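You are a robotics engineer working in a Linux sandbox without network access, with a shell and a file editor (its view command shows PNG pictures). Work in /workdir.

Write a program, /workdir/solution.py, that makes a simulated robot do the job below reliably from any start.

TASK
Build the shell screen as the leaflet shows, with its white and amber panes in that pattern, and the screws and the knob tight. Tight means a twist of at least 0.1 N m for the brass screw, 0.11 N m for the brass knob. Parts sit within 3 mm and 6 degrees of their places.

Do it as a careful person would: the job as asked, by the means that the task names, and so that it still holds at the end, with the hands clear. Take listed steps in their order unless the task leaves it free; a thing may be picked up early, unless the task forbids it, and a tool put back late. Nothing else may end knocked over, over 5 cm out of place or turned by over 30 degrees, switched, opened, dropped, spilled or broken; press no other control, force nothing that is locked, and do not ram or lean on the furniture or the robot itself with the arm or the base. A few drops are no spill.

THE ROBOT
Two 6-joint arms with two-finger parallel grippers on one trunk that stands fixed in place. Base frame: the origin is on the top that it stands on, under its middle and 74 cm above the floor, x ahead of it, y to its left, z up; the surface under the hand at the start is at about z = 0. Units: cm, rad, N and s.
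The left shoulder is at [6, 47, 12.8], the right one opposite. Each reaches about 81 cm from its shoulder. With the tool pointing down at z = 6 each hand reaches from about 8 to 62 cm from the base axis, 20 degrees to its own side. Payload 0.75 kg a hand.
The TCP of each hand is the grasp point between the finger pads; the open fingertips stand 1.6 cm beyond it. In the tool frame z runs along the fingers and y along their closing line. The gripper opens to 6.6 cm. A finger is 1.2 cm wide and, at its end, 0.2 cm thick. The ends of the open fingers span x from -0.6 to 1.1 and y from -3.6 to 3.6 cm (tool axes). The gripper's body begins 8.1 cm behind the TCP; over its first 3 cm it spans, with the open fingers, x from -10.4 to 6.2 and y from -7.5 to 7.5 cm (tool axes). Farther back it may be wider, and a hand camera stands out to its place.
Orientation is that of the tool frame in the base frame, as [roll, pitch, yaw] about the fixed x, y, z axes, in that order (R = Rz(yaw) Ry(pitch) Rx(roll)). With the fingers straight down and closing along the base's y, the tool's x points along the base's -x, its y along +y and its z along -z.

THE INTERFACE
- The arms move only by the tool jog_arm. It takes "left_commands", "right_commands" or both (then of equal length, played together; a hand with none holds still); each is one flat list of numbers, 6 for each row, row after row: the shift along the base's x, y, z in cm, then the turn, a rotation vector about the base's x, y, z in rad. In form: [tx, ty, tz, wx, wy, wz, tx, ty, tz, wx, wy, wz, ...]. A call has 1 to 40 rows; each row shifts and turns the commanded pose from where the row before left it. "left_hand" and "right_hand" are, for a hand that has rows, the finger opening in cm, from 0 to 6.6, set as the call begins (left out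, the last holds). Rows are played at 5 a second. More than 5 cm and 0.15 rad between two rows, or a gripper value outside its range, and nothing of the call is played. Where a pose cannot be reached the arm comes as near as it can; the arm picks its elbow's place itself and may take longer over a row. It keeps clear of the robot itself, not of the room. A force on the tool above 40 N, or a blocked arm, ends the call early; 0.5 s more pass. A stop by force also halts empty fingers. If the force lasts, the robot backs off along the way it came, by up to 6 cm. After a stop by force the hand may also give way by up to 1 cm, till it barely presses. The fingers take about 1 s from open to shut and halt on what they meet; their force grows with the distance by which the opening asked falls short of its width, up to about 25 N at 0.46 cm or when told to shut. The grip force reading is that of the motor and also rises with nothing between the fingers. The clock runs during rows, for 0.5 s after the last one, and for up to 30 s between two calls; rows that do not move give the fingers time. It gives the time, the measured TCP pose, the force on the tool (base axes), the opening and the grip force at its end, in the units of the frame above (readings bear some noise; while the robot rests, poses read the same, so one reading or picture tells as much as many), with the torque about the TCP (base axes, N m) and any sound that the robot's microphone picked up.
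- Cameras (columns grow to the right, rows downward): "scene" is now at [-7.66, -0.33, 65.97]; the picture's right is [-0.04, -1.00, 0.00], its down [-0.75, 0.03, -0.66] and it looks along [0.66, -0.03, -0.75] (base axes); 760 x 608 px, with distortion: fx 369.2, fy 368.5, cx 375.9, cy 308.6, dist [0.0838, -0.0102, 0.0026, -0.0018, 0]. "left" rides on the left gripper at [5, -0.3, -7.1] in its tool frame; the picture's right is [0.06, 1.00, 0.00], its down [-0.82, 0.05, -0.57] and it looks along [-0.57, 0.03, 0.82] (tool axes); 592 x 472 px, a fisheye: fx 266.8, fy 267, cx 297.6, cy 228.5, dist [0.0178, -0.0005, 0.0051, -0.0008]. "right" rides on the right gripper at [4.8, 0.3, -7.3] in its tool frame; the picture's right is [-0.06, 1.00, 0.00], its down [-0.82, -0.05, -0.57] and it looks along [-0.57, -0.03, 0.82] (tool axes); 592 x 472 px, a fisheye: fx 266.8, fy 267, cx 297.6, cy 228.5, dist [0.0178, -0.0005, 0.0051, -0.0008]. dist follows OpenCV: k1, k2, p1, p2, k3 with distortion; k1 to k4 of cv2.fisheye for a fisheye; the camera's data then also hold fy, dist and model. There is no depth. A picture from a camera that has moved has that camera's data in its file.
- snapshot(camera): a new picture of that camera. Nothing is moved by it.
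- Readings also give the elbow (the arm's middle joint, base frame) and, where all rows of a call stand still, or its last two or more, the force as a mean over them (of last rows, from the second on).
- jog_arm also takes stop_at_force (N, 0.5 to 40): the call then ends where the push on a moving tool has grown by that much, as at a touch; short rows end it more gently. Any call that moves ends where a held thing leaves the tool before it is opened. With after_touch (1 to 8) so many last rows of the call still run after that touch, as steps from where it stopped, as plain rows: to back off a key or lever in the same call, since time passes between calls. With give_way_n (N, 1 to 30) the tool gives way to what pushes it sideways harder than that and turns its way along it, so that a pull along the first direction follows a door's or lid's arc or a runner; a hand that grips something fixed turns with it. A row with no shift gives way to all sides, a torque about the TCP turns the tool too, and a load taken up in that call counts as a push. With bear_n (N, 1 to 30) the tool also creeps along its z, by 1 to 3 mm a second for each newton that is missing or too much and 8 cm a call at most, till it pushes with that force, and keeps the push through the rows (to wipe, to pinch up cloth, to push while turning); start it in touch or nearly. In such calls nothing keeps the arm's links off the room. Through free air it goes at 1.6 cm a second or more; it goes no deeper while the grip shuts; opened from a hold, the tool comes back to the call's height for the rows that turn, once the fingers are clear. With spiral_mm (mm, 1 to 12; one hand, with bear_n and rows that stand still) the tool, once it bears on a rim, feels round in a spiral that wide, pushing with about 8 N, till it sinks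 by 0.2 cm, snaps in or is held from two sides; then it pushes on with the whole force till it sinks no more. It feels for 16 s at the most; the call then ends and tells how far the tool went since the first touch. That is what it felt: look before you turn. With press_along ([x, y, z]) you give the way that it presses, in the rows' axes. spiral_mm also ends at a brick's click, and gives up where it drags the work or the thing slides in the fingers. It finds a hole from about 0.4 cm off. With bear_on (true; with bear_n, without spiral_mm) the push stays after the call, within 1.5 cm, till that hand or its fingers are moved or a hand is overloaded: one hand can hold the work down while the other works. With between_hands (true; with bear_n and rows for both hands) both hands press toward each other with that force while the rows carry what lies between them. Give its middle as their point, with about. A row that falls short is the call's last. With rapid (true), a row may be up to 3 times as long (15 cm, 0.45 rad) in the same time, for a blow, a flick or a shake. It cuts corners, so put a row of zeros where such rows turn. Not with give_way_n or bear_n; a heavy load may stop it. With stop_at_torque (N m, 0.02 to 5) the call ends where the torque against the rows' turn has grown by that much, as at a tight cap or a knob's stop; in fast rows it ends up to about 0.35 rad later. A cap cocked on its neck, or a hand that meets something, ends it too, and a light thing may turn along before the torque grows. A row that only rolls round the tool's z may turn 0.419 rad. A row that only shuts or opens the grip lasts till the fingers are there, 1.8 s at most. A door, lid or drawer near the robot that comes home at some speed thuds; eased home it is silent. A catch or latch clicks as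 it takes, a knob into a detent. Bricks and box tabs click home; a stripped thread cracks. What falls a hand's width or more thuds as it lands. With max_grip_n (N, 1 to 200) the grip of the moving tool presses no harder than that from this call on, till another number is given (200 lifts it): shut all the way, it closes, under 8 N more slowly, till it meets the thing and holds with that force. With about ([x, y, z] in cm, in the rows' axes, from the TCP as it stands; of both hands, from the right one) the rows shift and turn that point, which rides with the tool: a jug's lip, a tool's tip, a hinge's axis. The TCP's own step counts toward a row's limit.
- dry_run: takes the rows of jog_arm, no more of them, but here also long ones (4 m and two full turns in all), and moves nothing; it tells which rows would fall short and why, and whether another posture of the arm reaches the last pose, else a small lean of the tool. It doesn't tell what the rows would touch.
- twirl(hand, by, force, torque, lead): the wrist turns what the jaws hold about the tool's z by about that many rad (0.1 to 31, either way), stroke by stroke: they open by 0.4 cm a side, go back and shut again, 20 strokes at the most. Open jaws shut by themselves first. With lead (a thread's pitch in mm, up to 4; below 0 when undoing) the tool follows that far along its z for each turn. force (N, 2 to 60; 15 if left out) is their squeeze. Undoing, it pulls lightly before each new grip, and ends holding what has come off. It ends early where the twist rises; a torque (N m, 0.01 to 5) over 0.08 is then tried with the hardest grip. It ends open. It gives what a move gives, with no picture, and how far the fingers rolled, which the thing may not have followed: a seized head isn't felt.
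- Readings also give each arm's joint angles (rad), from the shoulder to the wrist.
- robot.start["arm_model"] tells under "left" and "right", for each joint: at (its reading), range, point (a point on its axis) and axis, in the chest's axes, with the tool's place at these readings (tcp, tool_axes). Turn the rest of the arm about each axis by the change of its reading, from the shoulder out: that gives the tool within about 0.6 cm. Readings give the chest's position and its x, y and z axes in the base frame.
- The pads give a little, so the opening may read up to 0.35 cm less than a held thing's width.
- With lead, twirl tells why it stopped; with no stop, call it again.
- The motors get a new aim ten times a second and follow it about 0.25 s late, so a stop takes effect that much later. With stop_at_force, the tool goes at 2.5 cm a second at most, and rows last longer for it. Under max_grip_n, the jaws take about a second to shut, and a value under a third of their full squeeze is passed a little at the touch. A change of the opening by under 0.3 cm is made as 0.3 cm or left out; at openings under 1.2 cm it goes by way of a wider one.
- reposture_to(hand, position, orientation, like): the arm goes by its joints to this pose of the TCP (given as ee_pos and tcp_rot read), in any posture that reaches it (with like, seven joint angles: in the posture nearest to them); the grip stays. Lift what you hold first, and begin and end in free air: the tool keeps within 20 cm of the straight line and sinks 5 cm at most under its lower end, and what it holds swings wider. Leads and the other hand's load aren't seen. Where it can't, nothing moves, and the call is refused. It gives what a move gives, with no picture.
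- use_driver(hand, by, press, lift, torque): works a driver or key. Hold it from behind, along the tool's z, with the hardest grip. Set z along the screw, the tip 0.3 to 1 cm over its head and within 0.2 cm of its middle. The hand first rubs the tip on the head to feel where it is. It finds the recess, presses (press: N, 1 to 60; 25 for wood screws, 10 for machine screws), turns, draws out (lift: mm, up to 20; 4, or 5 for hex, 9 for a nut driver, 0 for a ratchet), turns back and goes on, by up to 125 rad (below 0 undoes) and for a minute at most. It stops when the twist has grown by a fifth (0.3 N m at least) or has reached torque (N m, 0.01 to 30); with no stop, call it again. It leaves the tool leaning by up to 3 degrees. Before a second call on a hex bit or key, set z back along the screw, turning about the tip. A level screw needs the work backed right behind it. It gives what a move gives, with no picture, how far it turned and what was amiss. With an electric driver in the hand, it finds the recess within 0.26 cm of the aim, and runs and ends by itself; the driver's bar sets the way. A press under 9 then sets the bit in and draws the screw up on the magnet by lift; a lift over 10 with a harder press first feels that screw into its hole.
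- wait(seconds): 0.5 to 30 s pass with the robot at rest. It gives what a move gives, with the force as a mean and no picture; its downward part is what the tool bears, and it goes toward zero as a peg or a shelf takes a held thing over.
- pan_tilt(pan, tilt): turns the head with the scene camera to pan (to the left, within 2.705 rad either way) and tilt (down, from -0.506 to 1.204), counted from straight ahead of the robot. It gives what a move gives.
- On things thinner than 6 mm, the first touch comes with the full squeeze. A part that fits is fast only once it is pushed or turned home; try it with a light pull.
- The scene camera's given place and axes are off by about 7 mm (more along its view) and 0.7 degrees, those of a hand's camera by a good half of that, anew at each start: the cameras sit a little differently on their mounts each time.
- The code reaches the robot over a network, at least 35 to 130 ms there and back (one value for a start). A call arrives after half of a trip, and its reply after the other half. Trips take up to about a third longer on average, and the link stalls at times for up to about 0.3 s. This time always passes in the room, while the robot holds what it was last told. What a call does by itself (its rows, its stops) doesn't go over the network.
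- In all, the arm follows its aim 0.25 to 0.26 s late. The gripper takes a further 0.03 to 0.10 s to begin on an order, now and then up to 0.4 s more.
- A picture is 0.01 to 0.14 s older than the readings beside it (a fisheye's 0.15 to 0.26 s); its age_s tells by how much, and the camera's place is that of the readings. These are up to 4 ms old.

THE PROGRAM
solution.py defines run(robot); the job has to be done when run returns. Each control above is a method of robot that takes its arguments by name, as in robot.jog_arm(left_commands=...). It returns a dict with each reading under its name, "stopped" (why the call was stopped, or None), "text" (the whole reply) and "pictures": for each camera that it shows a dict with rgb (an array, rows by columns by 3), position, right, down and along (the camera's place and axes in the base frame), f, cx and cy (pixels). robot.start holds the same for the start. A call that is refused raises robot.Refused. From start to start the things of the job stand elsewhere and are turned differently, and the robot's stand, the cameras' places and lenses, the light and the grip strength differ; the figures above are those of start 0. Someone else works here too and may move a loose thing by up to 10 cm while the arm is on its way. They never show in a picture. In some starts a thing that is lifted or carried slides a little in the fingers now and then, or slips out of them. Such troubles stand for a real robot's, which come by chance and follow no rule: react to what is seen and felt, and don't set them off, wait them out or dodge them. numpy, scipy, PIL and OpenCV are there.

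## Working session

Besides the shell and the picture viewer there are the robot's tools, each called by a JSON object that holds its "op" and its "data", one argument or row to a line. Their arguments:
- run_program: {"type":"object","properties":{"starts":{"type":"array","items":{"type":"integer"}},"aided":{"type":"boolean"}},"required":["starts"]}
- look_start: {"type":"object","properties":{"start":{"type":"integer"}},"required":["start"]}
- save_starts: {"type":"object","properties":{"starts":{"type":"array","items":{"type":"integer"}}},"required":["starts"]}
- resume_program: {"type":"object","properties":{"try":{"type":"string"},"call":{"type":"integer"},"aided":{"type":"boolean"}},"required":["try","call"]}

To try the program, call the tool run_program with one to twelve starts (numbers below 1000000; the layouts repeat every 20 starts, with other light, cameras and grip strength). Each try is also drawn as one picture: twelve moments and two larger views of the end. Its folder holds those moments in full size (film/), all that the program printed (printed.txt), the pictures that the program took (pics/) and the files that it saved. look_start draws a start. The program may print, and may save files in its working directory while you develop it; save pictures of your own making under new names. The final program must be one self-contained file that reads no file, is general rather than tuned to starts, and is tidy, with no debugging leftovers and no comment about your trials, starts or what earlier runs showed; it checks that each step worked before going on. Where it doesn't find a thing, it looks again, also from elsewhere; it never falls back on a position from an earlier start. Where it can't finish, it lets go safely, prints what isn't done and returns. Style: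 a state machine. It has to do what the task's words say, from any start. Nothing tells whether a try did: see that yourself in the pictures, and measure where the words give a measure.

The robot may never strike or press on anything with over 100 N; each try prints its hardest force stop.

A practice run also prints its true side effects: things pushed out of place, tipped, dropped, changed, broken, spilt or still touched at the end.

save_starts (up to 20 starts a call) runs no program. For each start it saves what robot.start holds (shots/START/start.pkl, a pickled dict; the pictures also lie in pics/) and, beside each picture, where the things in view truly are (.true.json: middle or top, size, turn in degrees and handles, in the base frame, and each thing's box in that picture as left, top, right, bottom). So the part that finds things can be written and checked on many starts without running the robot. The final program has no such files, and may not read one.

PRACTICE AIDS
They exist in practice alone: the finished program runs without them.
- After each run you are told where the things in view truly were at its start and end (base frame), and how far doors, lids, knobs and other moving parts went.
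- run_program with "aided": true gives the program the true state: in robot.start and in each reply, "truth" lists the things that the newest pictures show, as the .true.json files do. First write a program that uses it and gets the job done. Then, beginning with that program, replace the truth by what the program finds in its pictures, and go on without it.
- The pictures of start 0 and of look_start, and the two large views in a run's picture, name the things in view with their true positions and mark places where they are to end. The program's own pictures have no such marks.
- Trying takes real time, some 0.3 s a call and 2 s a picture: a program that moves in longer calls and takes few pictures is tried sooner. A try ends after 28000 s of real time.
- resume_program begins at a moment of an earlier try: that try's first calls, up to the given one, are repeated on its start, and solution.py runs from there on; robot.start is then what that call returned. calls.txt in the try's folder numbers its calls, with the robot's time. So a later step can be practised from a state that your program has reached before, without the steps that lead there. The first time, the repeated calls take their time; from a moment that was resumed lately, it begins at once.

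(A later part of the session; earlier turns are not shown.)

```bash
cd /workdir && sed -n 520,1054p src/d_job.py
```

```text
        body = (z < -7.5) & (x > -11) & (x < 6.8) & (np.abs(y) < half + 4.8)
        fingers = (np.abs(x) < 1.7 - 0.3 * z) & (np.abs(y) < half + 1.2 - 0.45 * z) & (z < FINGERTIP) & (z > -8)
        return not (body | fingers).any() and self.arm.chain.reaches(tool) and self.arm.can_go(tool)

    def plan_grasp(self, lie, place):
        """Chooses the straightest grasp with room for the part in a lie at a place. Tells whether there is one.

        Leaning fingers touch a thin part with their low corners only, so these go to its middle.
        """
        if lie is SCREWDRIVER and self.kind.side == "left":
            lie = DRIVER_BY_SHAFT
        if lie.twist or (not lie.toppled and tilt_of(place) < 0.12):
            place = levelled(place)
        self.kind = lie._replace(side=self.kind.side, stand=Stand(lie.stand.footprint), symmetry=1)
        self.place, self.stands = place, []
        half, height, plans = self.opening(2) / 2, lie.stand.footprint.height, []
        for turned, (sideways, forwards) in itertools.product(place @ turns(min(lie.symmetry, 8)), LEANS):
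            contact = FINGER_END @ pose(0.45 * np.sign(forwards) * (height < 0.5))
            lean = FINGER_END @ twist([0, 0, -abs(sideways) * half, sideways, -forwards, 0]) @ inverse(contact)
            tool = self.facing(turned) @ lie.grip @ lean
            roll = abs(wrap(heading(tool @ DOWNWARD) - self.arm.bearing(place)))
            allowed = abs(sideways) * half < 0.36 * height if lie.toppled else sideways == forwards == 0
            if allowed and abs(tool[2, 1]) < 0.4 and tilt_of(tool) < 1:
                cost = np.hypot(sideways, forwards) + 0.7 * tilt_of(tool) + abs(tool[2, 1]) + 0.05 * roll
                plans.append((cost, tool, turned, lean))
        for _, tool, turned, lean in sorted(plans, key=lambda plan: plan[0]):
            if self.has_room(tool, half):
                self.place, self.lean = turned, lean
                return True
        return False

    def look_round(self, spot):
        """Three views of a spot from high up, by the hand on that side of the frame."""
        self.kind = self.kind._replace(side="left" if carry(inverse(self.world.frame), spot)[1] > 0 else "right")
        arm, middle = self.arm, pose(max(spot[0], 14), spot[1])
        self.withdraw(self.helper)
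        for x, y in ((2, -7), (-7, 0), (2, 7)):
            goals = [middle @ pose(yaw=arm.bearing(middle)) @ hand(x - back, y, CLEAR_HEIGHT) for back in range(15)]
            self.travel(arm, next(filter(arm.chain.reaches, goals), arm.tool), width=WIDE_OPEN)
            yield arm.look()

    def approach(self, ways, on_frame):
        """Goes over the part if one of some ways (lie, place) leaves room. The frame makes way unless it lies on it."""
        room = any(self.plan_grasp(*way) for way in ways)
        if not on_frame and not (room and np.allclose(self.lean, np.eye(4))):
            self.berth(self.helper.side)
            room = any(self.plan_grasp(*way) for way in ways)
        if room:
            self.travel(self.arm, self.over_place(6), width=self.opening(3))
        return room

    def close_in(self, spot, clue):
        """Looks at a spot from high up and from near. Gives the state that deals with the part, if it is there."""
        views = list(self.look_round(spot))
        fits = sorted((self.locate(lie, spot, clue, views) for lie in LIES[self.kind.name]), key=lambda each: -each[0])
        best, lie, place = fits[0]
        if best < 0.8:
            return None
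        edges = np.abs(carry(inverse(self.world.frame) @ place @ lie.lying, Shape(lie.pieces).points))
        on_frame = ((edges[:, :2] < (12.5, 5)).all(1) & (edges[:, 2] > 1.8)).any()
        ways = [(way, each @ turn) for score, way, each in fits if score > best - 0.12 for turn in way.stand.turns]
        if self.approach(ways, on_frame):
            found, way = self.best_lie(self.arm.look(), self.place, 0.3, 0.4)
            if found.score < self.least_score() and not on_frame:
                return None
            if found.score > self.least_score() and self.approach([(way, found.pose)], on_frame):
                return State.GRASP
        self.kind, self.place = lie._replace(side=self.kind.side), place
        return State.DRAG if (edges[:, :2] < (16, 8)).all(1).any() else None

    def suspects(self):
        """Spots where the part may be, each with its clue: the view and the map of hints that point there.

        First come those where the head's view has changed since the part was fetched, and its last place.
        """
        footprint = LIES[self.kind.name][0].stand.footprint
        size = max(footprint[:3])
        self.withdraw_both()
        view = self.world.overview()
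        for arm in self.arms.values():
            view.hide(carry(arm.tool, box(-12, 7, -9, 9, -40, 3)[0]))
        hints = novelty(self.earlier, view) * (0.25 + 0.75 * likeness(view.rgb, footprint.material))
        x, y, plan = top_view(view, hints, WHOLE_TABLE, 1)
        plan = cv2.GaussianBlur(plan, (0, 0), 0.2 * size / CELL)
        spots = [np.array([x[peak], y[peak], 1]) for peak in peaks(x, y, plan, 0.03, size / 2 + 2, 3)]
        for spot in spots + ([] if self.place is None else [self.place[:3, 3]]):
            yield spot, (view, cv2.dilate(hints, np.ones((3, 3))))
        for arm in self.arms.values():
            self.withdraw_both()
            for view, _ in self.surveys(arm, [(12, 20), (28, 20), (22, 36)]):
                self.hide_frame(view)
                fits = [self.best_lie(view, place, 0.5, 0.3)[0]
                        for place in scan(view, footprint, TRAY_FLOOR / 2, WHOLE_TABLE, 6)]
                for found in sorted(fits, key=lambda each: -each.score)[:3]:
                    if found.score > 0.4:
                        yield found.pose[:3, 3], (view, likeness(view.rgb, footprint.material))

    def search(self):
        """Looks all over the table for the part."""
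        self.stage = State.SEARCH
        for spot, clue in self.suspects():
            if state := self.close_in(spot, clue):
                return state
        self.stage = State.FIND
        raise Trouble(f"no {self.kind.name} is to be found")

    def drag(self):
        """Wipes the part off the frame with shut fingers, which slant as long as they are near the screen."""
        arm, frame = self.arm, self.world.frame
        edges = carry(inverse(frame) @ self.place @ self.kind.lying, Shape(self.kind.pieces).points) * [1, arm.sign, 1]
        x, start, z = edges[edges[:, 1] >= min(1.2, np.median(edges[:, 1]))].mean(0)
        z = max(z + min(self.kind.stand.footprint[:3]) / 2, BASE_TOP) + 1.5
        way = [frame @ twist([x, y * arm.sign, z, min(0, 0.1 * y - 0.65) * arm.sign, 0, 0]) @ DOWNWARD
               @ inverse(FINGER_END)
               for y in max(start - 0.5, 1.3) + np.linspace(0, np.clip(6 - edges[:, 1].min(), 3, 8), 20)]
        self.travel(arm, raised(pose(*3 * arm.sign * frame[:3, 1]) @ way[0], 3), width=0)
        arm.move(way[0], step=1)
        arm.bear_down(4, way)
        arm.move(raised(arm.tool, 4), step=1)
        raise Trouble(f"the {self.kind.name} lay where the hand has no room")

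    # ----- Taking a part

    def slip_doubt(self):
        """How the held part may have shifted in the fingers, as a covariance in its own axes."""
        to_part = adjoint(inverse(self.held) @ pose(z=1))
        lengthwise = 0.03 if self.step.kind is BRASS_SCREW and not self.kind.toppled else 0.1
        angles = (0.02, 0.03, 0.03) if self.step.kind is SCREWDRIVER else (0.015, 0.03, 0.01)
        return to_part @ spread(0.12, 0.03, lengthwise, *angles) @ to_part.T

    def trace_held(self, views, guesses, doubt):
        """Fits the held part in views, each of which refines the last. Gives its pose and the scores."""
        scores = []
        for view in views:
            found = best_fit(view, Shape(self.kind.pieces), guesses, doubt, [(self.screen, self.world.frame)])
            scores.append(found.score)
            if found.score > SEEN:
                guesses = [found.pose]
                doubt = self.slip_doubt() if self.step.kind is SCREWDRIVER else found.covariance + VIEW_MISMATCH
        return guesses[0], scores

    def find_held(self, *views):
        """Finds the part in the fingers. Unless all views agree, it may have slid down or turned.

        The screwdriver's handle is not quite round, so its shaft in the first view has the last word.
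        A screw that is held by its shank is hidden by the fingers.
        """
        if self.step.kind is BRASS_SCREW and self.kind.toppled:
            return
        tool, doubt, driver = self.arm.tool, self.slip_doubt(), self.step.kind is SCREWDRIVER
        place, scores = self.trace_held(views, [tool @ self.held], doubt)
        if min(scores) < 0.55:
            swings = [swung(self.held, swing) for swing in np.arange(-0.2, 1.9, 0.2) if driver]
            rival, rival_scores = self.trace_held(views[::-1], tool @ [self.held, *swings], 12 * doubt)
            if sum(rival_scores) > sum(scores) + 0.25 * (len(views) - 1) or max(scores) < SEEN:
                place, scores = rival, rival_scores
        if max(scores) < SEEN:
            raise Trouble(f"the {self.kind.name} is not as it was in the fingers")
        if driver:
            found = fit(views[0], Shape(SHAFT, DRIVER), place, doubt / 2, [(self.screen, self.world.frame)])
            place = found.pose if found.score > 0.5 else place
        self.held = inverse(tool) @ place

    def grasp(self):
        """Takes the part from above. For a toppled one the fingertips go down to the floor, or to its underside.

        Every other attempt opens the fingers less, as a neighbour may lie close.
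        """
        arm, kind = self.arm, self.kind
        arm.move(self.over_place(3), width=self.opening(2 - self.setbacks % 2))
        if not self.sight_place(0.2, 0.08):
            raise Trouble(f"the {kind.name} is gone")
        goal = self.over_place()
        arm.move(goal @ pose(z=-0.8), step=1)
        arm.move(goal, step=0.6)
        arm.settle(goal, sideways=0.1, upward=0.15)
        force = LIGHT_GRIP if kind.thickness > 5 else FULL_GRIP
        if kind.toppled and self.place[2, 3] < TRAY_FLOOR + 0.4:
            arm.bear_down(6, [goal] * 8, width=0, max_grip_n=force)
        elif kind.toppled:
            arm.move(goal @ pose(z=HOVER + 0.2), step=0.3, touching=True)
        miss = untwist(inverse(self.facing(self.place) @ kind.grip @ FINGER_END) @ arm.tool @ FINGER_END)
        arm.grip(0, force)
        if not grips(arm, kind):
            raise Trouble(f"the fingers missed the {kind.name}")
        tool = kind.grip @ FINGER_END @ twist(miss * [1, 0, 1, 0, 1, 0]) @ inverse(FINGER_END)
        self.held = inverse(tool) @ kind.lying
        self.stage = State.CARRY
        if self.step.kind is SCREWDRIVER:
            self.stage = State.STOW if self.step.seat is None else State.STAND_UP
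            self.driver_home = self.place if self.driver_home is None else self.driver_home
        if kind.toppled:
            self.stage = State.HAND_OVER
        arm.move(raised(arm.tool, 4), step=1)
        self.find_held(arm.look())
        return self.stage if kind is self.step.kind else State.PARK

    def put_down(self):
        """Sets the held part down at its place and lets go of it."""
        goal = self.facing(self.place) @ self.kind.grip
        lowest = carry(goal @ self.held, Shape(self.kind.pieces).points)[:, 2].min()
        goal = raised(goal, max(0, self.place[2, 3] + 0.2 - lowest))
        self.travel(self.arm, raised(goal, 3), self.kind.entry + 2.4 + self.held[2, 3])
        self.arm.move(goal, step=0.6, touching=True)
        self.let_go(State.SEARCH)

    def leave_room_for(self, grip):
        """Puts the held part down again unless the other hand can come in at about a right angle."""
        if abs((self.held @ grip)[2, 2]) > 0.42:
            self.put_down()
            raise Trouble(f"the {self.kind.name} hung askew in the fingers")

    def hand_over(self):
        """The other hand takes a toppled part by its top. The two hands meet in a V, high over the frame."""
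        giver, taker, kind = self.arm, self.helper, self.step.kind
        grip = hand(0, 0, HANDLE_MIDDLE + 0.3) if kind is SCREWDRIVER else kind.grip
        self.place = BARE_TABLE[giver.side]
        self.leave_room_for(grip)
        giving, taking = inverse(self.held), grip
        up, across = -giving[:3, 2] - taking[:3, 2], taking[:3, 2] - giving[:3, 2]
        turn = Rotation.align_vectors([(0, 0, 1), (0, giver.sign, 0)], [up, across])[0]
        meeting = twist([*MEETING, *turn.as_rotvec()]) @ pose(*-giving[:3, 3])
        grip = max(turns(2) @ grip, key=lambda each: -(meeting @ each)[:2, 0] @ (1, giver.sign))
        self.withdraw(taker)
        self.travel(giver, meeting @ giving, MEETING[2])
        self.find_held(giver.look())
        self.leave_room_for(grip)
        part = giver.tool @ self.held
        taker.move(part @ grip @ pose(z=-8), part @ grip @ pose(z=-3), width=min(kind.thickness + 2, WIDE_OPEN))
        view = taker.look()
        giver.hide_fingers(view)
        to_part = adjoint(pose(*grip[:3, 3]))
        found = fit(view, Shape(kind.pieces), part, to_part @ spread(0.35, 0.35, 0.25, 0.02, 0.02, 0.02) @ to_part.T)
        part = found.pose if found.score > 0.5 else part
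        taker.move(part @ grip @ pose(z=-0.8), step=1)
        taker.move(part @ grip, step=0.6)
        taker.settle(part @ grip, sideways=0.1, upward=0.15)
        miss = untwist(inverse(part @ grip) @ taker.tool)
        taker.grip(0)
        taken = grips(taker, kind)
        leaving = giver if taken else taker
        if taken:
            self.kind = kind._replace(side=taker.side)
            self.stage = State.STOW if self.step.seat is None else State.CARRY
            self.held = inverse(grip @ twist(miss * [1, 0, 1, 0, 1, 0]))
            self.place, self.lean = BARE_TABLE[taker.side], np.eye(4)
        leaving.grip(min(leaving.width + 2, WIDE_OPEN))
        leaving.move(leaving.tool @ pose(z=-5), step=1)
        self.withdraw(leaving)
        if not taken:
            raise Trouble(f"the {taker.side} hand missed the {kind.name}")
        taker.move(pose(y=14 * taker.sign) @ taker.tool)
        self.withdraw(taker)
        self.find_held(taker.look())
        return State.PARK

    # ----- Fitting a part

    def over_seat(self, height, shift=(0, 0)):
        """The hand's pose that has the part's foot at a height over its seat. Round parts go straight down."""
        place, foot = self.seat @ pose(*shift, height - self.step.seat[2, 3]), self.held[:3, 3]
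        return self.arm.leaning(place @ (DOWNWARD @ pose(*-foot) if self.kind.twist else inverse(self.held)), foot)

    def foot(self):
        """The height of the held part's foot."""
        return (self.arm.tool @ self.held)[2, 3] - self.world.frame[2, 3]

    def watch(self, height, aside=0):
        """Puts the idle hand where it sees the screen from the side, about the seat and this height."""
        sign, along = self.helper.sign, np.clip(self.step.seat[0, 3], -BAY, BAY) + aside
        height = max(13, height + (10 if self.kind.twist else 6))
        goal = self.world.frame @ hand(along, 16 * sign, height, -sign * np.pi / 2, 0.65)
        if np.linalg.norm(gap(goal, self.helper.tool)[:3]) > 1:
            self.helper.move(goal, width=WIDE_OPEN)

    def sight_both(self):
        """Finds the screen and the held part in the views of both hands."""
        self.world.loosen_frame(0.05, 0.004)
        views = {arm: arm.look() for arm in (self.arm, self.helper)}
        seen = False
        for arm, view in views.items():
            view.camera = arm.tool @ arm.mount
            self.arm.hide_fingers(view)
            part = (Shape(self.kind.pieces), self.arm.tool @ self.held)
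            seen |= self.world.sight_frame(view, self.screen, arm, [part])
        if not seen:
            raise Trouble("the frame is not where it was")
        views[self.arm].camera = self.arm.tool @ self.arm.mount
        self.find_held(*views.values())

    def carry(self):
        arm, kind = self.arm, self.kind
        self.watch(kind.entry)
        hover = self.over_seat(kind.entry + 1.6)
        if self.step.kind is GROOVED_POST:
            self.travel(arm, self.over_seat(kind.entry + 1.6, (0, 8 * arm.sign)), hover[2, 3])
            arm.move(hover)
        else:
            self.travel(arm, hover, hover[2, 3] + 0.8)
        self.sight_both()
        return State.TIGHTEN if self.step.kind is SCREWDRIVER else State.INSERT

    def aim(self, shift):
        """Lines the held part up just over its seat."""
        arm, entry = self.arm, self.kind.entry
        hover = self.over_seat(entry + 0.5, shift)
        if np.linalg.norm(gap(hover, arm.tool)[3:]) > 0.012 or self.foot() > entry + 1:
            arm.move(hover, step=0.6)
        for last in (False, True):
            foot = self.held[:3, 3]
            arm.line_up(foot, carry(self.over_seat(entry, shift), foot), 0.5)
            if not last:
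                self.sight_both()

    def let_go(self, stage):
        """Opens the fingers. Without the part in them, the step goes on from this stage."""
        self.held, self.stage = None, stage
        self.arm.grip(self.opening(1.5))

    def insert(self):
        arm, kind, seat = self.arm, self.kind, self.step.seat[2, 3]
        for shift in AIM_SHIFTS:
            self.aim(shift)
            arm.dip(self.foot() - kind.entry + 0.7)
            self.sight_both()
            if self.foot() < kind.entry - 0.3:
                lowest = seat + 0.1 if kind.twist else max(seat - 0.6, LOWEST_IN_BAY - self.held[2, 3])
                arm.move(self.over_seat(lowest), step=0.4 if kind.twist else 0.8, touching=True)
                if self.foot() < max(seat + 0.95, lowest + 0.6):
                    break
            arm.dip(self.foot() - kind.entry - 0.5)
        else:
            raise Trouble(f"the {kind.name} would not go in")
        if kind.twist:
            return self.reach_stage(State.FASTEN)
        self.let_go(State.CHECK)
        arm.move(raised(arm.tool, max(3, 21 - arm.tool[2, 3])), step=1.5)
        return State.CHECK

    def fasten(self):
        """Runs a screw or the knob down with the fingers, stroke by stroke, until the twist rises.

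        The hand bears down on the knob, so that the frame does not turn along.
        """
        arm, kind = self.arm, self.step.kind
        self.withdraw(self.helper)
        if self.held is not None:
            arm.roll(ROLL_RANGE, 0.2)
            self.let_go(State.FASTEN)
        else:
            self.travel(arm, arm.leaning(self.seat @ kind.grip @ pose(z=-2)), width=kind.thickness + 1.5)
        for stroke in range(12):
            arm.roll(-ROLL_RANGE, 0.4)
            self.world.loosen_frame(0.1, 0.008)
            self.sight_frame(arm)
            seat = pose(*self.seat[:3, 3], heading(arm.tool @ DOWNWARD))
            grip = arm.leaning(raised(seat @ kind.grip, 0.2 + max(0, 0.35 - 0.09 * stroke)), (0, 0, FINGERTIP))
            arm.settle(grip, (0, 0, FINGERTIP), upward=0.1)
            arm.grip(0)
            if not grips(arm, kind):
                raise Trouble(f"the fingers missed the {kind.name}")
            if kind is BRASS_KNOB:
                arm.dip(0.6)
            tight = all(arm.roll(ROLL_RANGE, pace, stop_at_torque=kind.twist) for pace in (0.2, 0.1))
            self.let_go(State.CHECK if tight else State.FASTEN)
            if kind is BRASS_KNOB:
                arm.dip(-0.4)
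            if tight:
                break
        else:
            if kind is BRASS_KNOB:
                raise Trouble("the knob does not get tight")
        arm.move(arm.leaning(raised(arm.tool, 3)), step=1.5)
        return State.CHECK

    def inspect(self, aside):
        """Fits the part in its seat: a round one from above, others from the side."""
        kind, eye = self.kind, self.arm if self.kind.twist else self.helper
        if kind.twist:
            self.travel(eye, eye.leaning(self.seat @ pose(yaw=aside) @ kind.grip @ pose(z=-3.5)))
        else:
            self.withdraw(self.arm)
            self.watch(max(corners[:, 2].max() for corners, _ in moved(kind.pieces, self.step.seat)), 4 * aside)
        self.world.loosen_frame(0.1, 0.008)
        view = self.sight_frame(eye)
        return fit(view, Shape(kind.pieces), self.seat, spread(0.1, 0.05, 0.4, 0.01, 0.02, 0.01),
                   [(self.screen, self.world.frame)])

    def check(self):
        """Makes sure, from up to three sides, that the part is in its seat and all the way down."""
        kind, seen = self.kind, False
        for found in map(self.inspect, (0, 1, -1)):
            if found.score > (0.38 if kind.twist else 0.53):
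                seen = True
                if gap(found.pose, self.seat)[2] < 0.3:
                    break
        else:
            self.stage = (State.FASTEN if kind.twist else State.CHECK) if seen else State.SEARCH
            raise Trouble(f"the {kind.name} is not {'quite home' if seen else 'in its seat'}")
        self.withdraw_both()
        self.count_step()
        return State.PARK if self.done < len(LEAFLET) else State.FINISH

    # ----- The screwdriver

    def on_tip(self, spot, yaw, tilt, swing):
        """The hand's pose that has the screwdriver's tip on a spot, at this angle to the fingers."""
        turned = hand(yaw=yaw, tilt=tilt)
        return pose(*(spot - (turned @ swung(self.held, swing))[:3, 3])) @ turned

    def stand_up(self):
        """Sets the screwdriver on its tip and swings the hand up in stages, so that it pivots in a light grip.

        It leans the way it is to pivot, so that the push on its tip helps. Meanwhile the hand goes sideways
        until it is over the tip, and a little more, as the push bends the arm the other way.
        """
        arm, spot = self.arm, np.r_[self.driver_home[:2, 3] + (0, 7), TRAY_FLOOR]
        yaw = arm.bearing(self.driver_home) + 1.65
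        self.travel(arm, hand(*spot[:2], 14, yaw), 14)
        self.find_held(arm.look())
        for _ in range(8):
            swing = swing_of(self.held)
            if (abs(swing) < 0.035 and slant_of(self.held) < 0.06) or swing > STEEPEST_TILT + 0.12:
                break
            stages = [(min(each + np.clip(4 * swing, -PIVOT_LEAN, PIVOT_LEAN), STEEPEST_TILT), each)
                      for each in np.linspace(swing, max(swing - 0.45, 0.2 * swing), 9)]
            arm.move(*(self.on_tip(spot + [0, 0, height], yaw, *stages[0]) for height in (2, 1)))
            arm.grip(0, LIGHT_GRIP)
            way = [self.on_tip(spot - [0, 0, PRESS], yaw, *stage) @ pose(y=sideways)
                   for stage, sideways in zip(stages, np.linspace(0, self.held[1, 3] + PRESS / 2, 9))]
            arm.follow([*(raised(way[0], height) for height in (1, 0.6, 0.3, 0, 0)), *way], touching=True)
            arm.grip(0)
            arm.move(raised(arm.tool, 2), step=1)
            self.held = swung(self.held, stages[-1][1])
            self.find_held(arm.look())
        if slant_of(self.held) > 0.08:
            self.lay_driver_down()
            raise Trouble("the screwdriver has to be taken anew")
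        return self.reach_stage(State.CARRY)

    def drive(self):
        """Presses the screwdriver down and turns it. Tells whether the screw stopped it."""
        self.arm.dip(self.foot() - self.kind.entry + 1)
        return self.arm.roll(ROLL_RANGE, 0.12, self.held[:3, 3], stop_at_torque=self.kind.twist)

    def tighten(self):
        for shift in AIM_SHIFTS:
            self.aim(shift)
            if abs(swing_of(self.held)) > 0.09 or slant_of(self.held) > 0.125:
                self.stage = State.STAND_UP
                raise Trouble("the screwdriver has tilted in the fingers")
            tight = self.drive() and self.drive()
            self.arm.dip(-1)
            self.world.loosen_frame(0.25, 0.025)
            if tight:
                break
        else:
            raise Trouble("the screw does not get tight")
        self.count_step()
        return self.reach_stage(State.STOW if self.step.seat is None else State.CARRY)

    def lay_driver_down(self):
        """Sets the screwdriver's tip where it lay and lowers the handle, which pivots in a light grip."""
        arm, home = self.arm, self.facing(self.driver_home)
        spot, yaw = np.r_[carry(home, (HANDLE_MIDDLE, 0, 0))[:2], TRAY_FLOOR], heading(home) + np.pi
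        way = [self.on_tip(spot - [0, 0, 0.1], yaw, min(0, swing / 2 - PIVOT_LEAN), swing)
               for swing in np.linspace(min(swing_of(self.held), STEEPEST_TILT), STEEPEST_TILT, 26)]
        way = [raised(each, max(0, TRAY_FLOOR + FINGERTIP + 0.35 - each[2, 3])) for each in way]
        self.travel(arm, raised(way[0], 3), RAIL_TOP + 9.5)
        arm.move(raised(way[0], 0.9), step=1)
        arm.grip(0, LIGHT_GRIP)
        arm.move(way[0], step=0.4, touching=True)
        arm.follow(way, touching=True)
        self.let_go(State.FIND)
        arm.move(raised(arm.tool, 6), step=1)

    def stow(self):
        self.lay_driver_down()
        self.place, self.stands = self.driver_home, []
        seen, off = self.sight_place(0.8, 0.2), gap(self.place, self.driver_home)
        if self.setbacks == 0 and not (seen and np.hypot(*off[:2]) < 3.5 and abs(off[5]) < 0.4):
            raise Trouble("the screwdriver is not in its place")
        self.withdraw_both()
        self.count_step()
        return State.PARK

    # ----- Setbacks and the end

    def lose_part(self):
        """The fingers are empty. A part that slipped out right over its seat may have gone in."""
        foot, kind = self.arm.tool @ self.held, self.step.kind
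        over_seat = kind is not SCREWDRIVER and np.hypot(*gap(foot, self.seat)[:2]) < 1
        self.held, self.kind, self.stage = None, kind, State.CHECK if over_seat else State.SEARCH

    def free_hands(self):
        """Withdraws both hands. Only a part that is carried and still there stays in the fingers."""
        if self.held is not None:
            self.arm.grip(0)
            if not grips(self.arm, self.kind):
                self.lose_part()
            elif self.stage is State.FASTEN:
                self.held = None
        for arm in self.arms.values():
            if arm is not self.arm or self.held is None:
                arm.grip(min(arm.width + 1.5, WIDE_OPEN))
        for arm in (self.helper, self.arm):
            arm.guess_aim()
            arm.bend_elbow()
            self.withdraw(arm)

    def recover(self):
        self.free_hands()
        if self.stage is State.CALIBRATE:
            return State.CALIBRATE
        if self.stage in (State.FIND, State.SEARCH):
            self.kind = self.step.kind
        self.find_frame()
        return State.SEARCH if self.stage is State.SEARCH else State.PARK

    def give_up(self):
        """Puts a held part back where it came from."""
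        self.free_hands()
        if self.held is not None and self.step.kind is SCREWDRIVER and not self.kind.toppled:
            self.lay_driver_down()
        elif self.held is not None:
            self.put_down()
        return State.FINISH

    def finish(self):
        self.withdraw_both()
        return State.DONE


def run(robot):
    Job(robot).run()
```

```bash
cd /workdir && cat src/c_arm.py; cat tmp/face3.py; cat tmp/sub.py; cat tmp/sum.sh
```

```text
# ---------------------------------------------------------------------------------------------
# Arms
# ---------------------------------------------------------------------------------------------

JOINTS = [0, 1, 3, 4, 5, 6]
WAIST, SHOULDER, ELBOW, FOREARM, WRIST, ROLL = range(6)
WIDE_OPEN = 6.6
FULL_GRIP = 200
ROLL_RANGE = 2.85


class Kinematics:
    """An arm's chain of joints, from the model that the robot gives."""

    STRAIGHT = 0.24
    LEAST_BEND = 0.36

    def __init__(self, model, chest):
        self.rest = np.array(model["at"])[JOINTS]
        self.limits = np.array(model["range"])[JOINTS] + [0.08, -0.08]
        self.limits[[ELBOW, WRIST], 0] = self.LEAST_BEND
        self.points = np.array(model["point"])[JOINTS] + chest
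        axes = np.array(model["axis"])[JOINTS]
        self.axes = axes / np.linalg.norm(axes, axis=1, keepdims=True)
        self.tool = pose(*np.add(model["tcp"], chest))
        self.tool[:3, :3] = Rotation.from_matrix(np.transpose(model["tool_axes"])).as_matrix()

    def forward(self, joints):
        """The tool's pose, and the joints' twists in base axes as columns."""
        chain, twists = np.eye(4), []
        turns = Rotation.from_rotvec(self.axes * (joints - self.rest)[:, None]).as_matrix()
        for point, axis, turn in zip(self.points, self.axes, turns):
            link = np.eye(4)
            link[:3, :3], link[:3, 3] = turn, point - turn @ point
            twists.append(np.r_[carry(chain, point), chain[:3, :3] @ axis])
            chain = chain @ link
        points, axes = np.hsplit(np.array(twists), 2)
        return chain @ self.tool, np.c_[np.cross(points, axes), axes].T

    def solve(self, goal, seed):
        """The joint angles near a seed that come closest to a pose."""
        joints, weights = np.array(seed, float), np.array([1, 1, 1, 20, 20, 20])
        for _ in range(40):
            tool, twists = self.forward(joints)
            miss = gap(goal, tool) * weights
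            if np.abs(miss).max() < 1e-3:
                break
            jacobian = adjoint(pose(*-tool[:3, 3])) @ twists * weights[:, None]
            step = np.linalg.solve(jacobian.T @ jacobian + 0.05 * np.eye(6), jacobian.T @ miss)
            joints += step * min(1, 0.3 / np.abs(step).max())
        return joints

    def reaches(self, goal):
        joints = wrap(self.solve(goal, self.rest))
        within = np.all((joints > self.limits[:, 0]) & (joints < self.limits[:, 1]))
        return within and np.abs(gap(goal, self.forward(joints)[0])).max() < 0.02


class Arm:
    """Moves one arm to true poses. It allows for the joints' offsets, sag and friction."""

    SLACK = np.array([0.6, 1.5, 1.5, 1, 1, 2]) * 1e-3
    LEARNING = 0.4

    def __init__(self, robot, side):
        start = robot.start
        self.robot, self.side = robot, side
        self.sign = 1 if side == "left" else -1
        self.shoulder = np.array([6, 47 * self.sign])
        self.chain = Kinematics(start["arm_model"][side], start["chest position"])
        self._read(start)
        self.guess_aim()
        self.offsets = np.zeros(6)
        self.mount = self.given_mount = inverse(self.tool) @ camera_pose(start["pictures"][side])

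    def _read(self, reply):
        read = pose(*reply[f"{self.side}_ee_pos"])
        read[:3, :3] = Rotation.from_euler("xyz", reply[f"{self.side}_tcp_rot"]).as_matrix()
        self.joints = self.chain.solve(read, np.array(reply[f"{self.side}_joint angles"])[JOINTS])
        self.width = reply[f"{self.side}_gripper_width"]

    def guess_aim(self):
        """Takes the arm to be commanded to stay where it is. The next move tells how true that was."""
        self.aim = self.chain.forward(self.joints - self._sag_and_friction(self.joints)[0])[0]
        self.learning = 1

    @property
    def tool(self):
        """Where the tool truly is."""
        return self.chain.forward(self.joints + self.offsets)[0]

    def bearing(self, place):
        """The direction from the shoulder to a place."""
        return np.arctan2(*(place[:2, 3] - self.shoulder)[::-1])

    def leaning(self, goal, point=(0, 0, 0)):
        """A pose, leant outwards about a point of the tool as far as it takes to come within reach."""
        pivot = pose(*carry(goal, point), self.bearing(goal))
        leant = (pivot @ twist([0, 0, 0, 0, -lean, 0]) @ inverse(pivot) @ goal for lean in np.arange(0, 0.3, 0.015))
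        return next(filter(self.chain.reaches, leant), goal)

    def _jog(self, aims, width=None, **options):
        """Plays aims, one a row. Tells why the robot stopped early, if it did."""
        rows = list(map(gap, aims, [self.aim, *aims]))
        if width is not None:
            options[f"{self.side}_hand"] = float(width)
        reply = self.robot.jog_arm(**{f"{self.side}_commands": np.ravel(rows).tolist()}, **options)
        self._read(reply)
        self.aim = aims[-1]
        short = "out of reach" in reply["text"]
        if reply["stopped"] or short:
            self.guess_aim()
        if short:
            raise Trouble(f"the {self.side} arm fell short")
        return reply["stopped"]

    def _sag_and_friction(self, joints):
        """How far each joint hangs from its aim in a posture, and how far it trails when it moves."""
        lever = np.linalg.norm(self.chain.forward(joints)[0][:2, 3] - self.shoulder)
        return np.array([[0, 0.5 * lever, 12, 0, 0, 0], [2.2, 5 + 0.29 * lever, 5.2, 1.8, 3.7, 2.6]]) * 1e-3

    def _play(self, postures, width=None, touching=False):
        """Plays joint readings, one a row. At the end the lead is taken off, or the joints would creep on."""
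        resting, joints, ways, aims = self.chain.solve(self.aim, self.joints), self.joints, np.zeros(6), []
        for posture in postures:
            moving = np.abs(posture - joints) > self.SLACK
            ways = np.where(moving, np.sign(posture - joints), ways)
            joints = np.where(moving, posture, joints)
            sag, friction = self._sag_and_friction(joints)
            resting = np.where(ways == 0, resting, joints - sag)
            aims.append(resting + ways * friction)
        aims += [aims[-1]] * (3 if width is None else max(3, 5 - len(aims))) + [resting]
        aims = [self.aim] + [self.chain.forward(aim)[0] for aim in aims]
        rows = []
        for start, row in zip(aims, map(gap, aims[1:], aims)):
            parts = int(max(np.linalg.norm(row[:3]) / 4.8, np.linalg.norm(row[3:]) / 0.145)) + 1
            rows += [nudged(start, row * (part + 1) / parts) for part in range(parts)]
        for first in range(0, len(rows), 40):
            if why := self._jog(rows[first:first + 40], width):
                raise Trouble(f"the {self.side} arm was stopped: {why}")
        if not touching:
            self.aim = self.chain.forward(resting - self.learning * (joints - self.joints) * (ways != 0))[0]
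            self.learning = self.LEARNING

    def follow(self, path, **options):
        """Plays true poses, one a row. The option touching says that something may hold the tool back."""
        postures = list(itertools.accumulate(path, lambda seed, goal: self.chain.solve(goal, seed),
                                             initial=self.joints + self.offsets))
        stretched = np.array(postures)[1:, [ELBOW, WRIST]].min() < self.chain.STRAIGHT
        if stretched or np.abs(gap(path[-1], self.chain.forward(postures[-1])[0])).max() > 0.05:
            raise Trouble(f"the {self.side} arm cannot reach that far")
        self._play(postures[1:] - self.offsets, **options)

    def bend_elbow(self):
        """Gets the arm out of a full stretch, from which a straight way may not lead back. The tool rises a little."""
        if self.joints[ELBOW] < self.chain.LEAST_BEND:
            joints = self.joints + (0.6 - self.joints[ELBOW]) * np.array([0, -0.8, 1, 0, -0.3, 0])
            goal = self.chain.forward(joints)[0]
            self._read(self.robot.reposture_to(
                hand=self.side, position=goal[:3, 3].tolist(), like=np.insert(joints, 2, 0).tolist(),
                orientation=Rotation.from_matrix(goal[:3, :3]).as_euler("xyz").tolist()))
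            self.guess_aim()

    def _slopes(self, point):
        """Where a point of the tool is, and how each joint moves it."""
        tool, twists = self.chain.forward(self.joints + self.offsets)
        here = carry(tool, point)
        return here, (adjoint(pose(*-here)) @ twists)[:3]

    def line_up(self, point, target, height, tolerance=0.06):
        """Brings a point of the tool so high over a target that the shoulder alone lets it down there.

        The elbow, which sticks and slips the most, stays still.
        """
        for _ in range(8):
            here, slopes = self._slopes(point)
            change = np.zeros(6)
            change[[WAIST, SHOULDER, WRIST]] = np.linalg.solve(slopes[:, [WAIST, SHOULDER, WRIST]], target - here)
            change[SHOULDER] += height / slopes[2, SHOULDER]
            change *= np.linalg.norm(slopes * change, axis=0) > np.array([1, 4, 0, 0, 1, 0]) * tolerance
            if not change.any():
                break
            self._play([self.joints + change])

    def dip(self, depth):
        """Lets the tool down, or up, by the shoulder alone."""
        change = np.eye(6)[SHOULDER] * -depth / self._slopes((0, 0, 0))[1][2, SHOULDER]
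        self._play([self.joints + share * change for share in np.linspace(0.25, 1, 4)], touching=depth > 0)

    def _glide(self, start, goal, step):
        """Poses on the straight way to a goal, with a soft start and end. The wrist never winds up."""
        first, last = (np.r_[end[:3, 3], untwist(pose(yaw=-self.bearing(end)) @ end @ DOWNWARD)[3:]]
                       for end in (start, goal))
        turn = max(np.linalg.norm((last - first)[3:]), np.linalg.norm(gap(goal, start)[3:]))
        count = int(np.ceil(1.25 * max(np.linalg.norm((last - first)[:3]) / step, turn / 0.13) + 0.01))
        speeds = np.minimum(np.minimum(np.arange(1, count + 1), np.arange(count, 0, -1)), 1 + count / 5)
        for six in first + np.outer(np.cumsum(speeds) / speeds.sum(), last - first):
            yield pose(*six[:3], self.bearing(twist(six))) @ twist([0, 0, 0, *six[3:]]) @ DOWNWARD

    def move(self, *goals, step=3.0, **options):
        legs = zip((self.tool, *goals), goals)
        self.follow([target for start, goal in legs for target in self._glide(start, goal, step)], **options)

    def settle(self, goal, point=(0, 0, 0), sideways=0.08, upward=0.3):
        """Nudges the tool until a point of it is this near to its place in the goal."""
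        for _ in range(5):
            miss = carry(goal, point) - carry(self.tool, point)
            turn = np.linalg.norm(gap(goal, self.tool)[3:])
            if np.hypot(*miss[:2]) < sideways and abs(miss[2]) < upward and turn < 0.02:
                return
            self.move(goal, step=0.6)
        if (carry(self.tool, point) - carry(goal, point))[2] > upward + 0.2:
            raise Trouble(f"something is under the {self.side} hand")

    def can_go(self, goal):
        """Whether the robot finds that the tool gets to a pose, well clear of the robot's own body."""
        way = list(self._glide(self.tool, pose(*-0.4 * direction(self.bearing(goal)), -0.7) @ goal, 4))
        rows = np.ravel(list(map(gap, way, [self.tool, *way]))[:40])
        return "every row is in reach" in self.robot.dry_run(**{f"{self.side}_commands": rows.tolist()})["text"]

    def bear_down(self, force, way, **options):
        """Goes down till it pushes with a force, and keeps that push along a way, whatever its height."""
        aims = [nudged(self.aim, gap(each, way[0])) for each in way]
        for rows, more in ((aims[:1] * 15, {}), (aims, options)):
            if why := self._jog(rows, bear_n=force, press_along=[0, 0, -1], **more):
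                raise Trouble(f"the {self.side} arm was stopped: {why}")
        self.guess_aim()

    def grip(self, width, force=FULL_GRIP):
        self._jog([self.aim] * 7, width, max_grip_n=force)

    def roll(self, to, step, point=(0, 0, 0), **options):
        """Rolls the wrist to a clockwise angle, about a point of the tool. Tells whether a twist stopped it."""
        turn = to + self.sign * self.joints[ROLL]
        angles = np.linspace(0, turn, min(40, int(abs(turn) / step) + 1) + 1)
        aims = [self.aim @ pose(*point, angle) @ inverse(pose(*point)) for angle in angles[1:]]
        why = self._jog((aims + aims[-1:] * 3)[:40], **options)
        if why and "torque" not in why and "left the tool" not in why:
            raise Trouble(f"the {self.side} arm was stopped: {why}")
        return bool(why) and "torque" in why

    def snapshot(self):
        picture = self.robot.snapshot(camera=self.side)["pictures"][self.side]
        self.joints = self.chain.solve(camera_pose(picture) @ inverse(self.given_mount), self.joints)
        return View(picture, self.tool @ self.mount)

    def hide_fingers(self, view):
        for hull in FINGER_HULLS:
            for side in (1, -1):
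                view.hide(carry(self.tool, (hull + [0, self.width / 2, 0]) * [1, side, 1]))

    def look(self):
        """A view from the hand, without its own fingers."""
        view = self.snapshot()
        self.hide_fingers(view)
        return view

    def fit_fingers(self, covariance):
        """Corrects the camera's place on the hand by the fingers' outline. Gives the doubt that is left."""
        view, tool = self.snapshot(), self.tool
        corners = [(FINGER_OUTLINE + [0, self.width / 2, 0]) * [1, side, 1] for side in (1, -1)]
        strewn = [(a + share * (b - a), side * (b - a) / np.linalg.norm(b - a))
                  for side, finger in zip((1, -1), corners)
                  for a, b, count in zip(finger, finger[1:], (14, 20, 10, 50))
                  for share in np.linspace(0.06, 0.94, count)]
        points, tangents = map(np.array, zip(*strewn))
        edges = Outline(points, tangents, view.across(tool, points, tangents)[1],
                        np.tile([BLACK, NOTHING], (len(points), 1)), np.zeros((len(points), 2)),
                        np.ones(len(points), bool))
        rough = align_colours(view, list(silhouettes(view, edges, [BLACK])), tool, covariance)
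        found = align_edges(view, edges, rough, tool, covariance)
        if found.score < 0.6:
            raise Trouble(f"the {self.side} camera does not make out its fingers")
        self.mount = inverse(found.pose) @ view.camera
        return found.covariance


class Calibration:
    """A Kalman filter over the arms' joint offsets, the three cameras' mounts and the frame's pose."""

    BLOCKS = {"left": 0, "right": 12, "scene": 24, "frame": 30}
    JOINT_ERRORS = np.array([0.025, 0.015, 0.02, 0.055, 0.04, 0.04])

    def __init__(self, robot, arms):
        self.robot, self.arms = robot, arms
        for arm in arms.values():
            arm.offsets, arm.mount = np.zeros(6), arm.given_mount
        self.head = camera_pose(robot.start["pictures"]["scene"])
        self.frame = np.eye(4)
        arm_doubt = spread(*self.JOINT_ERRORS, *np.zeros(6))
        self.doubt = block_diag(arm_doubt, arm_doubt, spread(0.5, 0.5, 0.8, 0.012, 0.012, 0.012), np.zeros((6, 6)))

    def _block(self, name, skip=0):
        return slice(self.BLOCKS[name] + skip, self.BLOCKS[name] + skip + 6)

    def _reset(self, block, covariance):
        self.doubt[block, :] = self.doubt[:, block] = 0
        self.doubt[block, block] = covariance

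    def set_mount(self, arm, covariance):
        """Takes over the doubt that the fit of an arm's fingers has left."""
        to_camera = adjoint(inverse(arm.mount))
        self._reset(self._block(arm.side, 6), to_camera @ covariance @ to_camera.T)

    def set_frame(self, place, shift, turn):
        """The frame stands flat on the table, within about this shift and turn of a place."""
        self.frame = pose(*place[:2, 3], 0, heading(place))
        self._reset(self._block("frame"), spread(shift, shift, 0.02, 0.001, 0.001, turn))

    def loosen_frame(self, shift, turn):
        """The frame may have been nudged by about this much."""
        self.doubt[self._block("frame"), self._block("frame")] += spread(shift, shift, 0, 0, 0, turn)

    def turn_frame_round(self):
        """Swaps the names of the frame's two like ends."""
        self.frame = self.frame @ HALF_TURN
        swap = block_diag(np.eye(self.BLOCKS["frame"]), adjoint(HALF_TURN))
        self.doubt = swap @ self.doubt @ swap.T

    def overview(self):
        return View(self.robot.snapshot(camera="scene")["pictures"]["scene"], self.head)

    def sight_frame(self, view, shape, arm=None, others=(), least_score=0.6):
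        """Fits the frame in a view of the head or of an arm. A good fit corrects everything."""
        effects = np.zeros((6, len(self.doubt)))
        if arm is None:
            effects[:, self._block("scene")] = adjoint(view.camera)
        else:
            joints = self._block(arm.side)
            self.doubt[joints, joints] += spread(*0.025 * self.JOINT_ERRORS)
            effects[:, joints] = arm.chain.forward(arm.joints + arm.offsets)[1]
            effects[:, self._block(arm.side, 6)] = adjoint(view.camera)
        effects = -adjoint(inverse(self.frame)) @ effects
        effects[:, self._block("frame")] = np.eye(6)
        prior = effects @ self.doubt @ effects.T + spread(0.01, 0.01, 0.01, 0.0005, 0.0005, 0.0005)
        found = fit(view, shape, self.frame, prior, others)
        if found.score < least_score:
            return False
        gain = self.doubt @ effects.T @ np.linalg.inv(prior)
        self.doubt -= gain @ (prior - found.covariance) @ gain.T
        seen = inverse(view.camera) @ found.pose
        for _ in range(3):
            self._correct(gain @ untwist(inverse(self.frame) @ view.camera @ seen))
            view.camera = self.head if arm is None else arm.tool @ arm.mount
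        return True

    def _correct(self, change):
        """Applies a change. The filter is linear, so a large one leaves some doubt behind."""
        for arm in self.arms.values():
            arm.offsets = arm.offsets + change[self._block(arm.side)]
            arm.mount = arm.mount @ twist(change[self._block(arm.side, 6)])
        self.head = self.head @ twist(change[self._block("scene")])
        self.frame = self.frame @ twist(change[self._block("frame")])
        self.doubt += spread(*0.08 * change)
import sys; sys.argv=['x']; __name__='m'
exec(open('tmp/face2.py').read())
def screen(done):
    built=[p for s in LEAFLET[:done] for p in moved(s.kind.pieces,s.seat)]
    return Shape(FRAME+[p for p in built if p[1]==WOOD],[p for p in built if p[1]!=WOOD])
S={k:screen(k) for k in range(13)}
NEXT={0:[1],2:[3,4],3:[4],5:[6,7],6:[7],8:[9,10],9:[10],10:[11]}
R={}
for c in pickle.load(open('tmp/check_cases.pkl','rb')):
    v=mk(c); k=c['k']; s=LEAFLET[k]
    f=fill(v,s.kind,c['frame']@s.seat)[0]
    R.setdefault((s.kind.name,'pos'),[]).append(((f+c['score'])/2,f,c['score'],c['run'],c['n'],k))
    for j in NEXT.get(k,[]):
        s=LEAFLET[j]; seat=c['frame']@s.seat
        found=fit(v,Shape(s.kind.pieces),seat,spread(0.1, 0.05, 0.4, 0.01, 0.02, 0.01),[(S[k+1],c['frame'])])
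        f=fill(v,s.kind,seat)[0]
        R.setdefault((s.kind.name,'neg'),[]).append(((f+found.score)/2,f,found.score,c['run'],c['n'],j))
for key,l in sorted(R.items()):
    l.sort(key=lambda x:x[0],reverse=key[1]=='neg'); print(key,len(l),'median %.2f'%np.median([x[0] for x in l]), 'max edge %.2f'%max(x[2] for x in l))
    for x in l[:4]: print('    %.2f fill %.2f score %.2f'%x[:3],*x[3:])
A,B,C,J='src/a_base.py','src/b_vision.py','src/c_arm.py','src/d_job.py'
def sub(f,a,b):
    s=open(f).read(); assert s.count(a)==1,(f,a,s.count(a)); open(f,'w').write(s.replace(a,b))
def between(f,a,b,new):
    s=open(f).read(); i=s.index(a); j=s.index(b,i); open(f,'w').write(s[:i]+new+s[j:])
#!/bin/bash
# sum.sh RUN : troubles, sounds, drives
for d in /workdir/runs/$1*; do echo "--- $d $(tail -1 $d/printed.txt)"; grep -nE "^[A-Z_]+:|heard|^Not done|Traceback|Error|STOP" $d/printed.txt | grep -v "torque grew" | cut -c1-170; grep -E " drive " $d/printed.txt | awk '{printf "%s:%s ", $1, $3} END {print ""}'; done
```

```bash
cd /workdir && time python3 tmp/face3.py
```

```text
('amber pane', 'neg') 54 median 0.18 max edge 0.81
    0.49 fill 0.17 score 0.81 062_start43 365 10
    0.43 fill 0.11 score 0.75 040_start24 357 10
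    0.39 fill 0.24 score 0.55 062_start39 372 10
    0.38 fill 0.13 score 0.62 062_start40 386 10
('amber pane', 'pos') 48 median 0.85 max edge 0.93
    0.74 fill 0.77 score 0.70 051_start33 189 3
    0.74 fill 0.67 score 0.82 062_start41 192 3
    0.75 fill 0.75 score 0.75 062_start47 182 3
    0.76 fill 0.68 score 0.83 051_start37 179 3
('cross bar', 'neg') 53 median 0.22 max edge 0.62
    0.72 fill 0.89 score 0.55 053_start9 599 7
    0.68 fill 0.91 score 0.45 040_start24 289 7
    0.67 fill 0.83 score 0.50 051_start33 281 6
    0.64 fill 0.74 score 0.54 040_start31 285 7
('cross bar', 'pos') 52 median 0.90 max edge 0.95
    0.79 fill 0.98 score 0.60 051_start33 309 6
    0.81 fill 0.98 score 0.64 051_start36 292 6
    0.81 fill 0.97 score 0.65 053_start7 375 5
    0.81 fill 0.98 score 0.65 062_start45 366 7
('post', 'neg') 23 median 0.11 max edge 0.19
    0.19 fill 0.19 score 0.19 053_start3 188 1
    0.19 fill 0.20 score 0.17 051_start37 83 1
    0.18 fill 0.17 score 0.18 062_start45 116 1
    0.16 fill 0.13 score 0.19 040_start32 80 1
('post', 'pos') 42 median 0.96 max edge 0.99
    0.15 fill 0.24 score 0.07 051_start38 73 0
    0.20 fill 0.28 score 0.12 051_start38 71 0
    0.28 fill 0.39 score 0.16 051_start38 75 0
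    0.92 fill 0.98 score 0.86 051_start34 82 0
('top rail', 'neg') 13 median 0.09 max edge 0.24
    0.15 fill 0.05 score 0.24 040_start31 433 11
    0.13 fill 0.06 score 0.21 040_start26 413 11
    0.12 fill 0.06 score 0.18 040_start32 475 11
    0.11 fill 0.04 score 0.18 051_start37 447 11
('top rail', 'pos') 13 median 0.93 max edge 0.94
    0.90 fill 0.96 score 0.84 040_start32 516 11
    0.90 fill 0.93 score 0.87 040_start26 453 11
    0.91 fill 0.92 score 0.91 062_start45 555 11
    0.92 fill 0.96 score 0.88 051_start33 535 11
('white pane', 'neg') 54 median 0.12 max edge 0.46
    0.24 fill 0.02 score 0.46 053_start7 285 4
    0.19 fill 0.03 score 0.36 062_start43 177 4
    0.19 fill 0.04 score 0.34 053_start9 480 4
    0.18 fill 0.03 score 0.34 040_start30 174 4
('white pane', 'pos') 58 median 0.85 max edge 0.94
    0.72 fill 0.97 score 0.47 062_start47 385 9
    0.72 fill 0.96 score 0.49 051_start33 436 9
    0.73 fill 0.96 score 0.49 051_start33 438 9
    0.74 fill 0.97 score 0.50 062_start47 383 9
real	0m15.652s
user	0m14.193s
sys	0m0.826s
```

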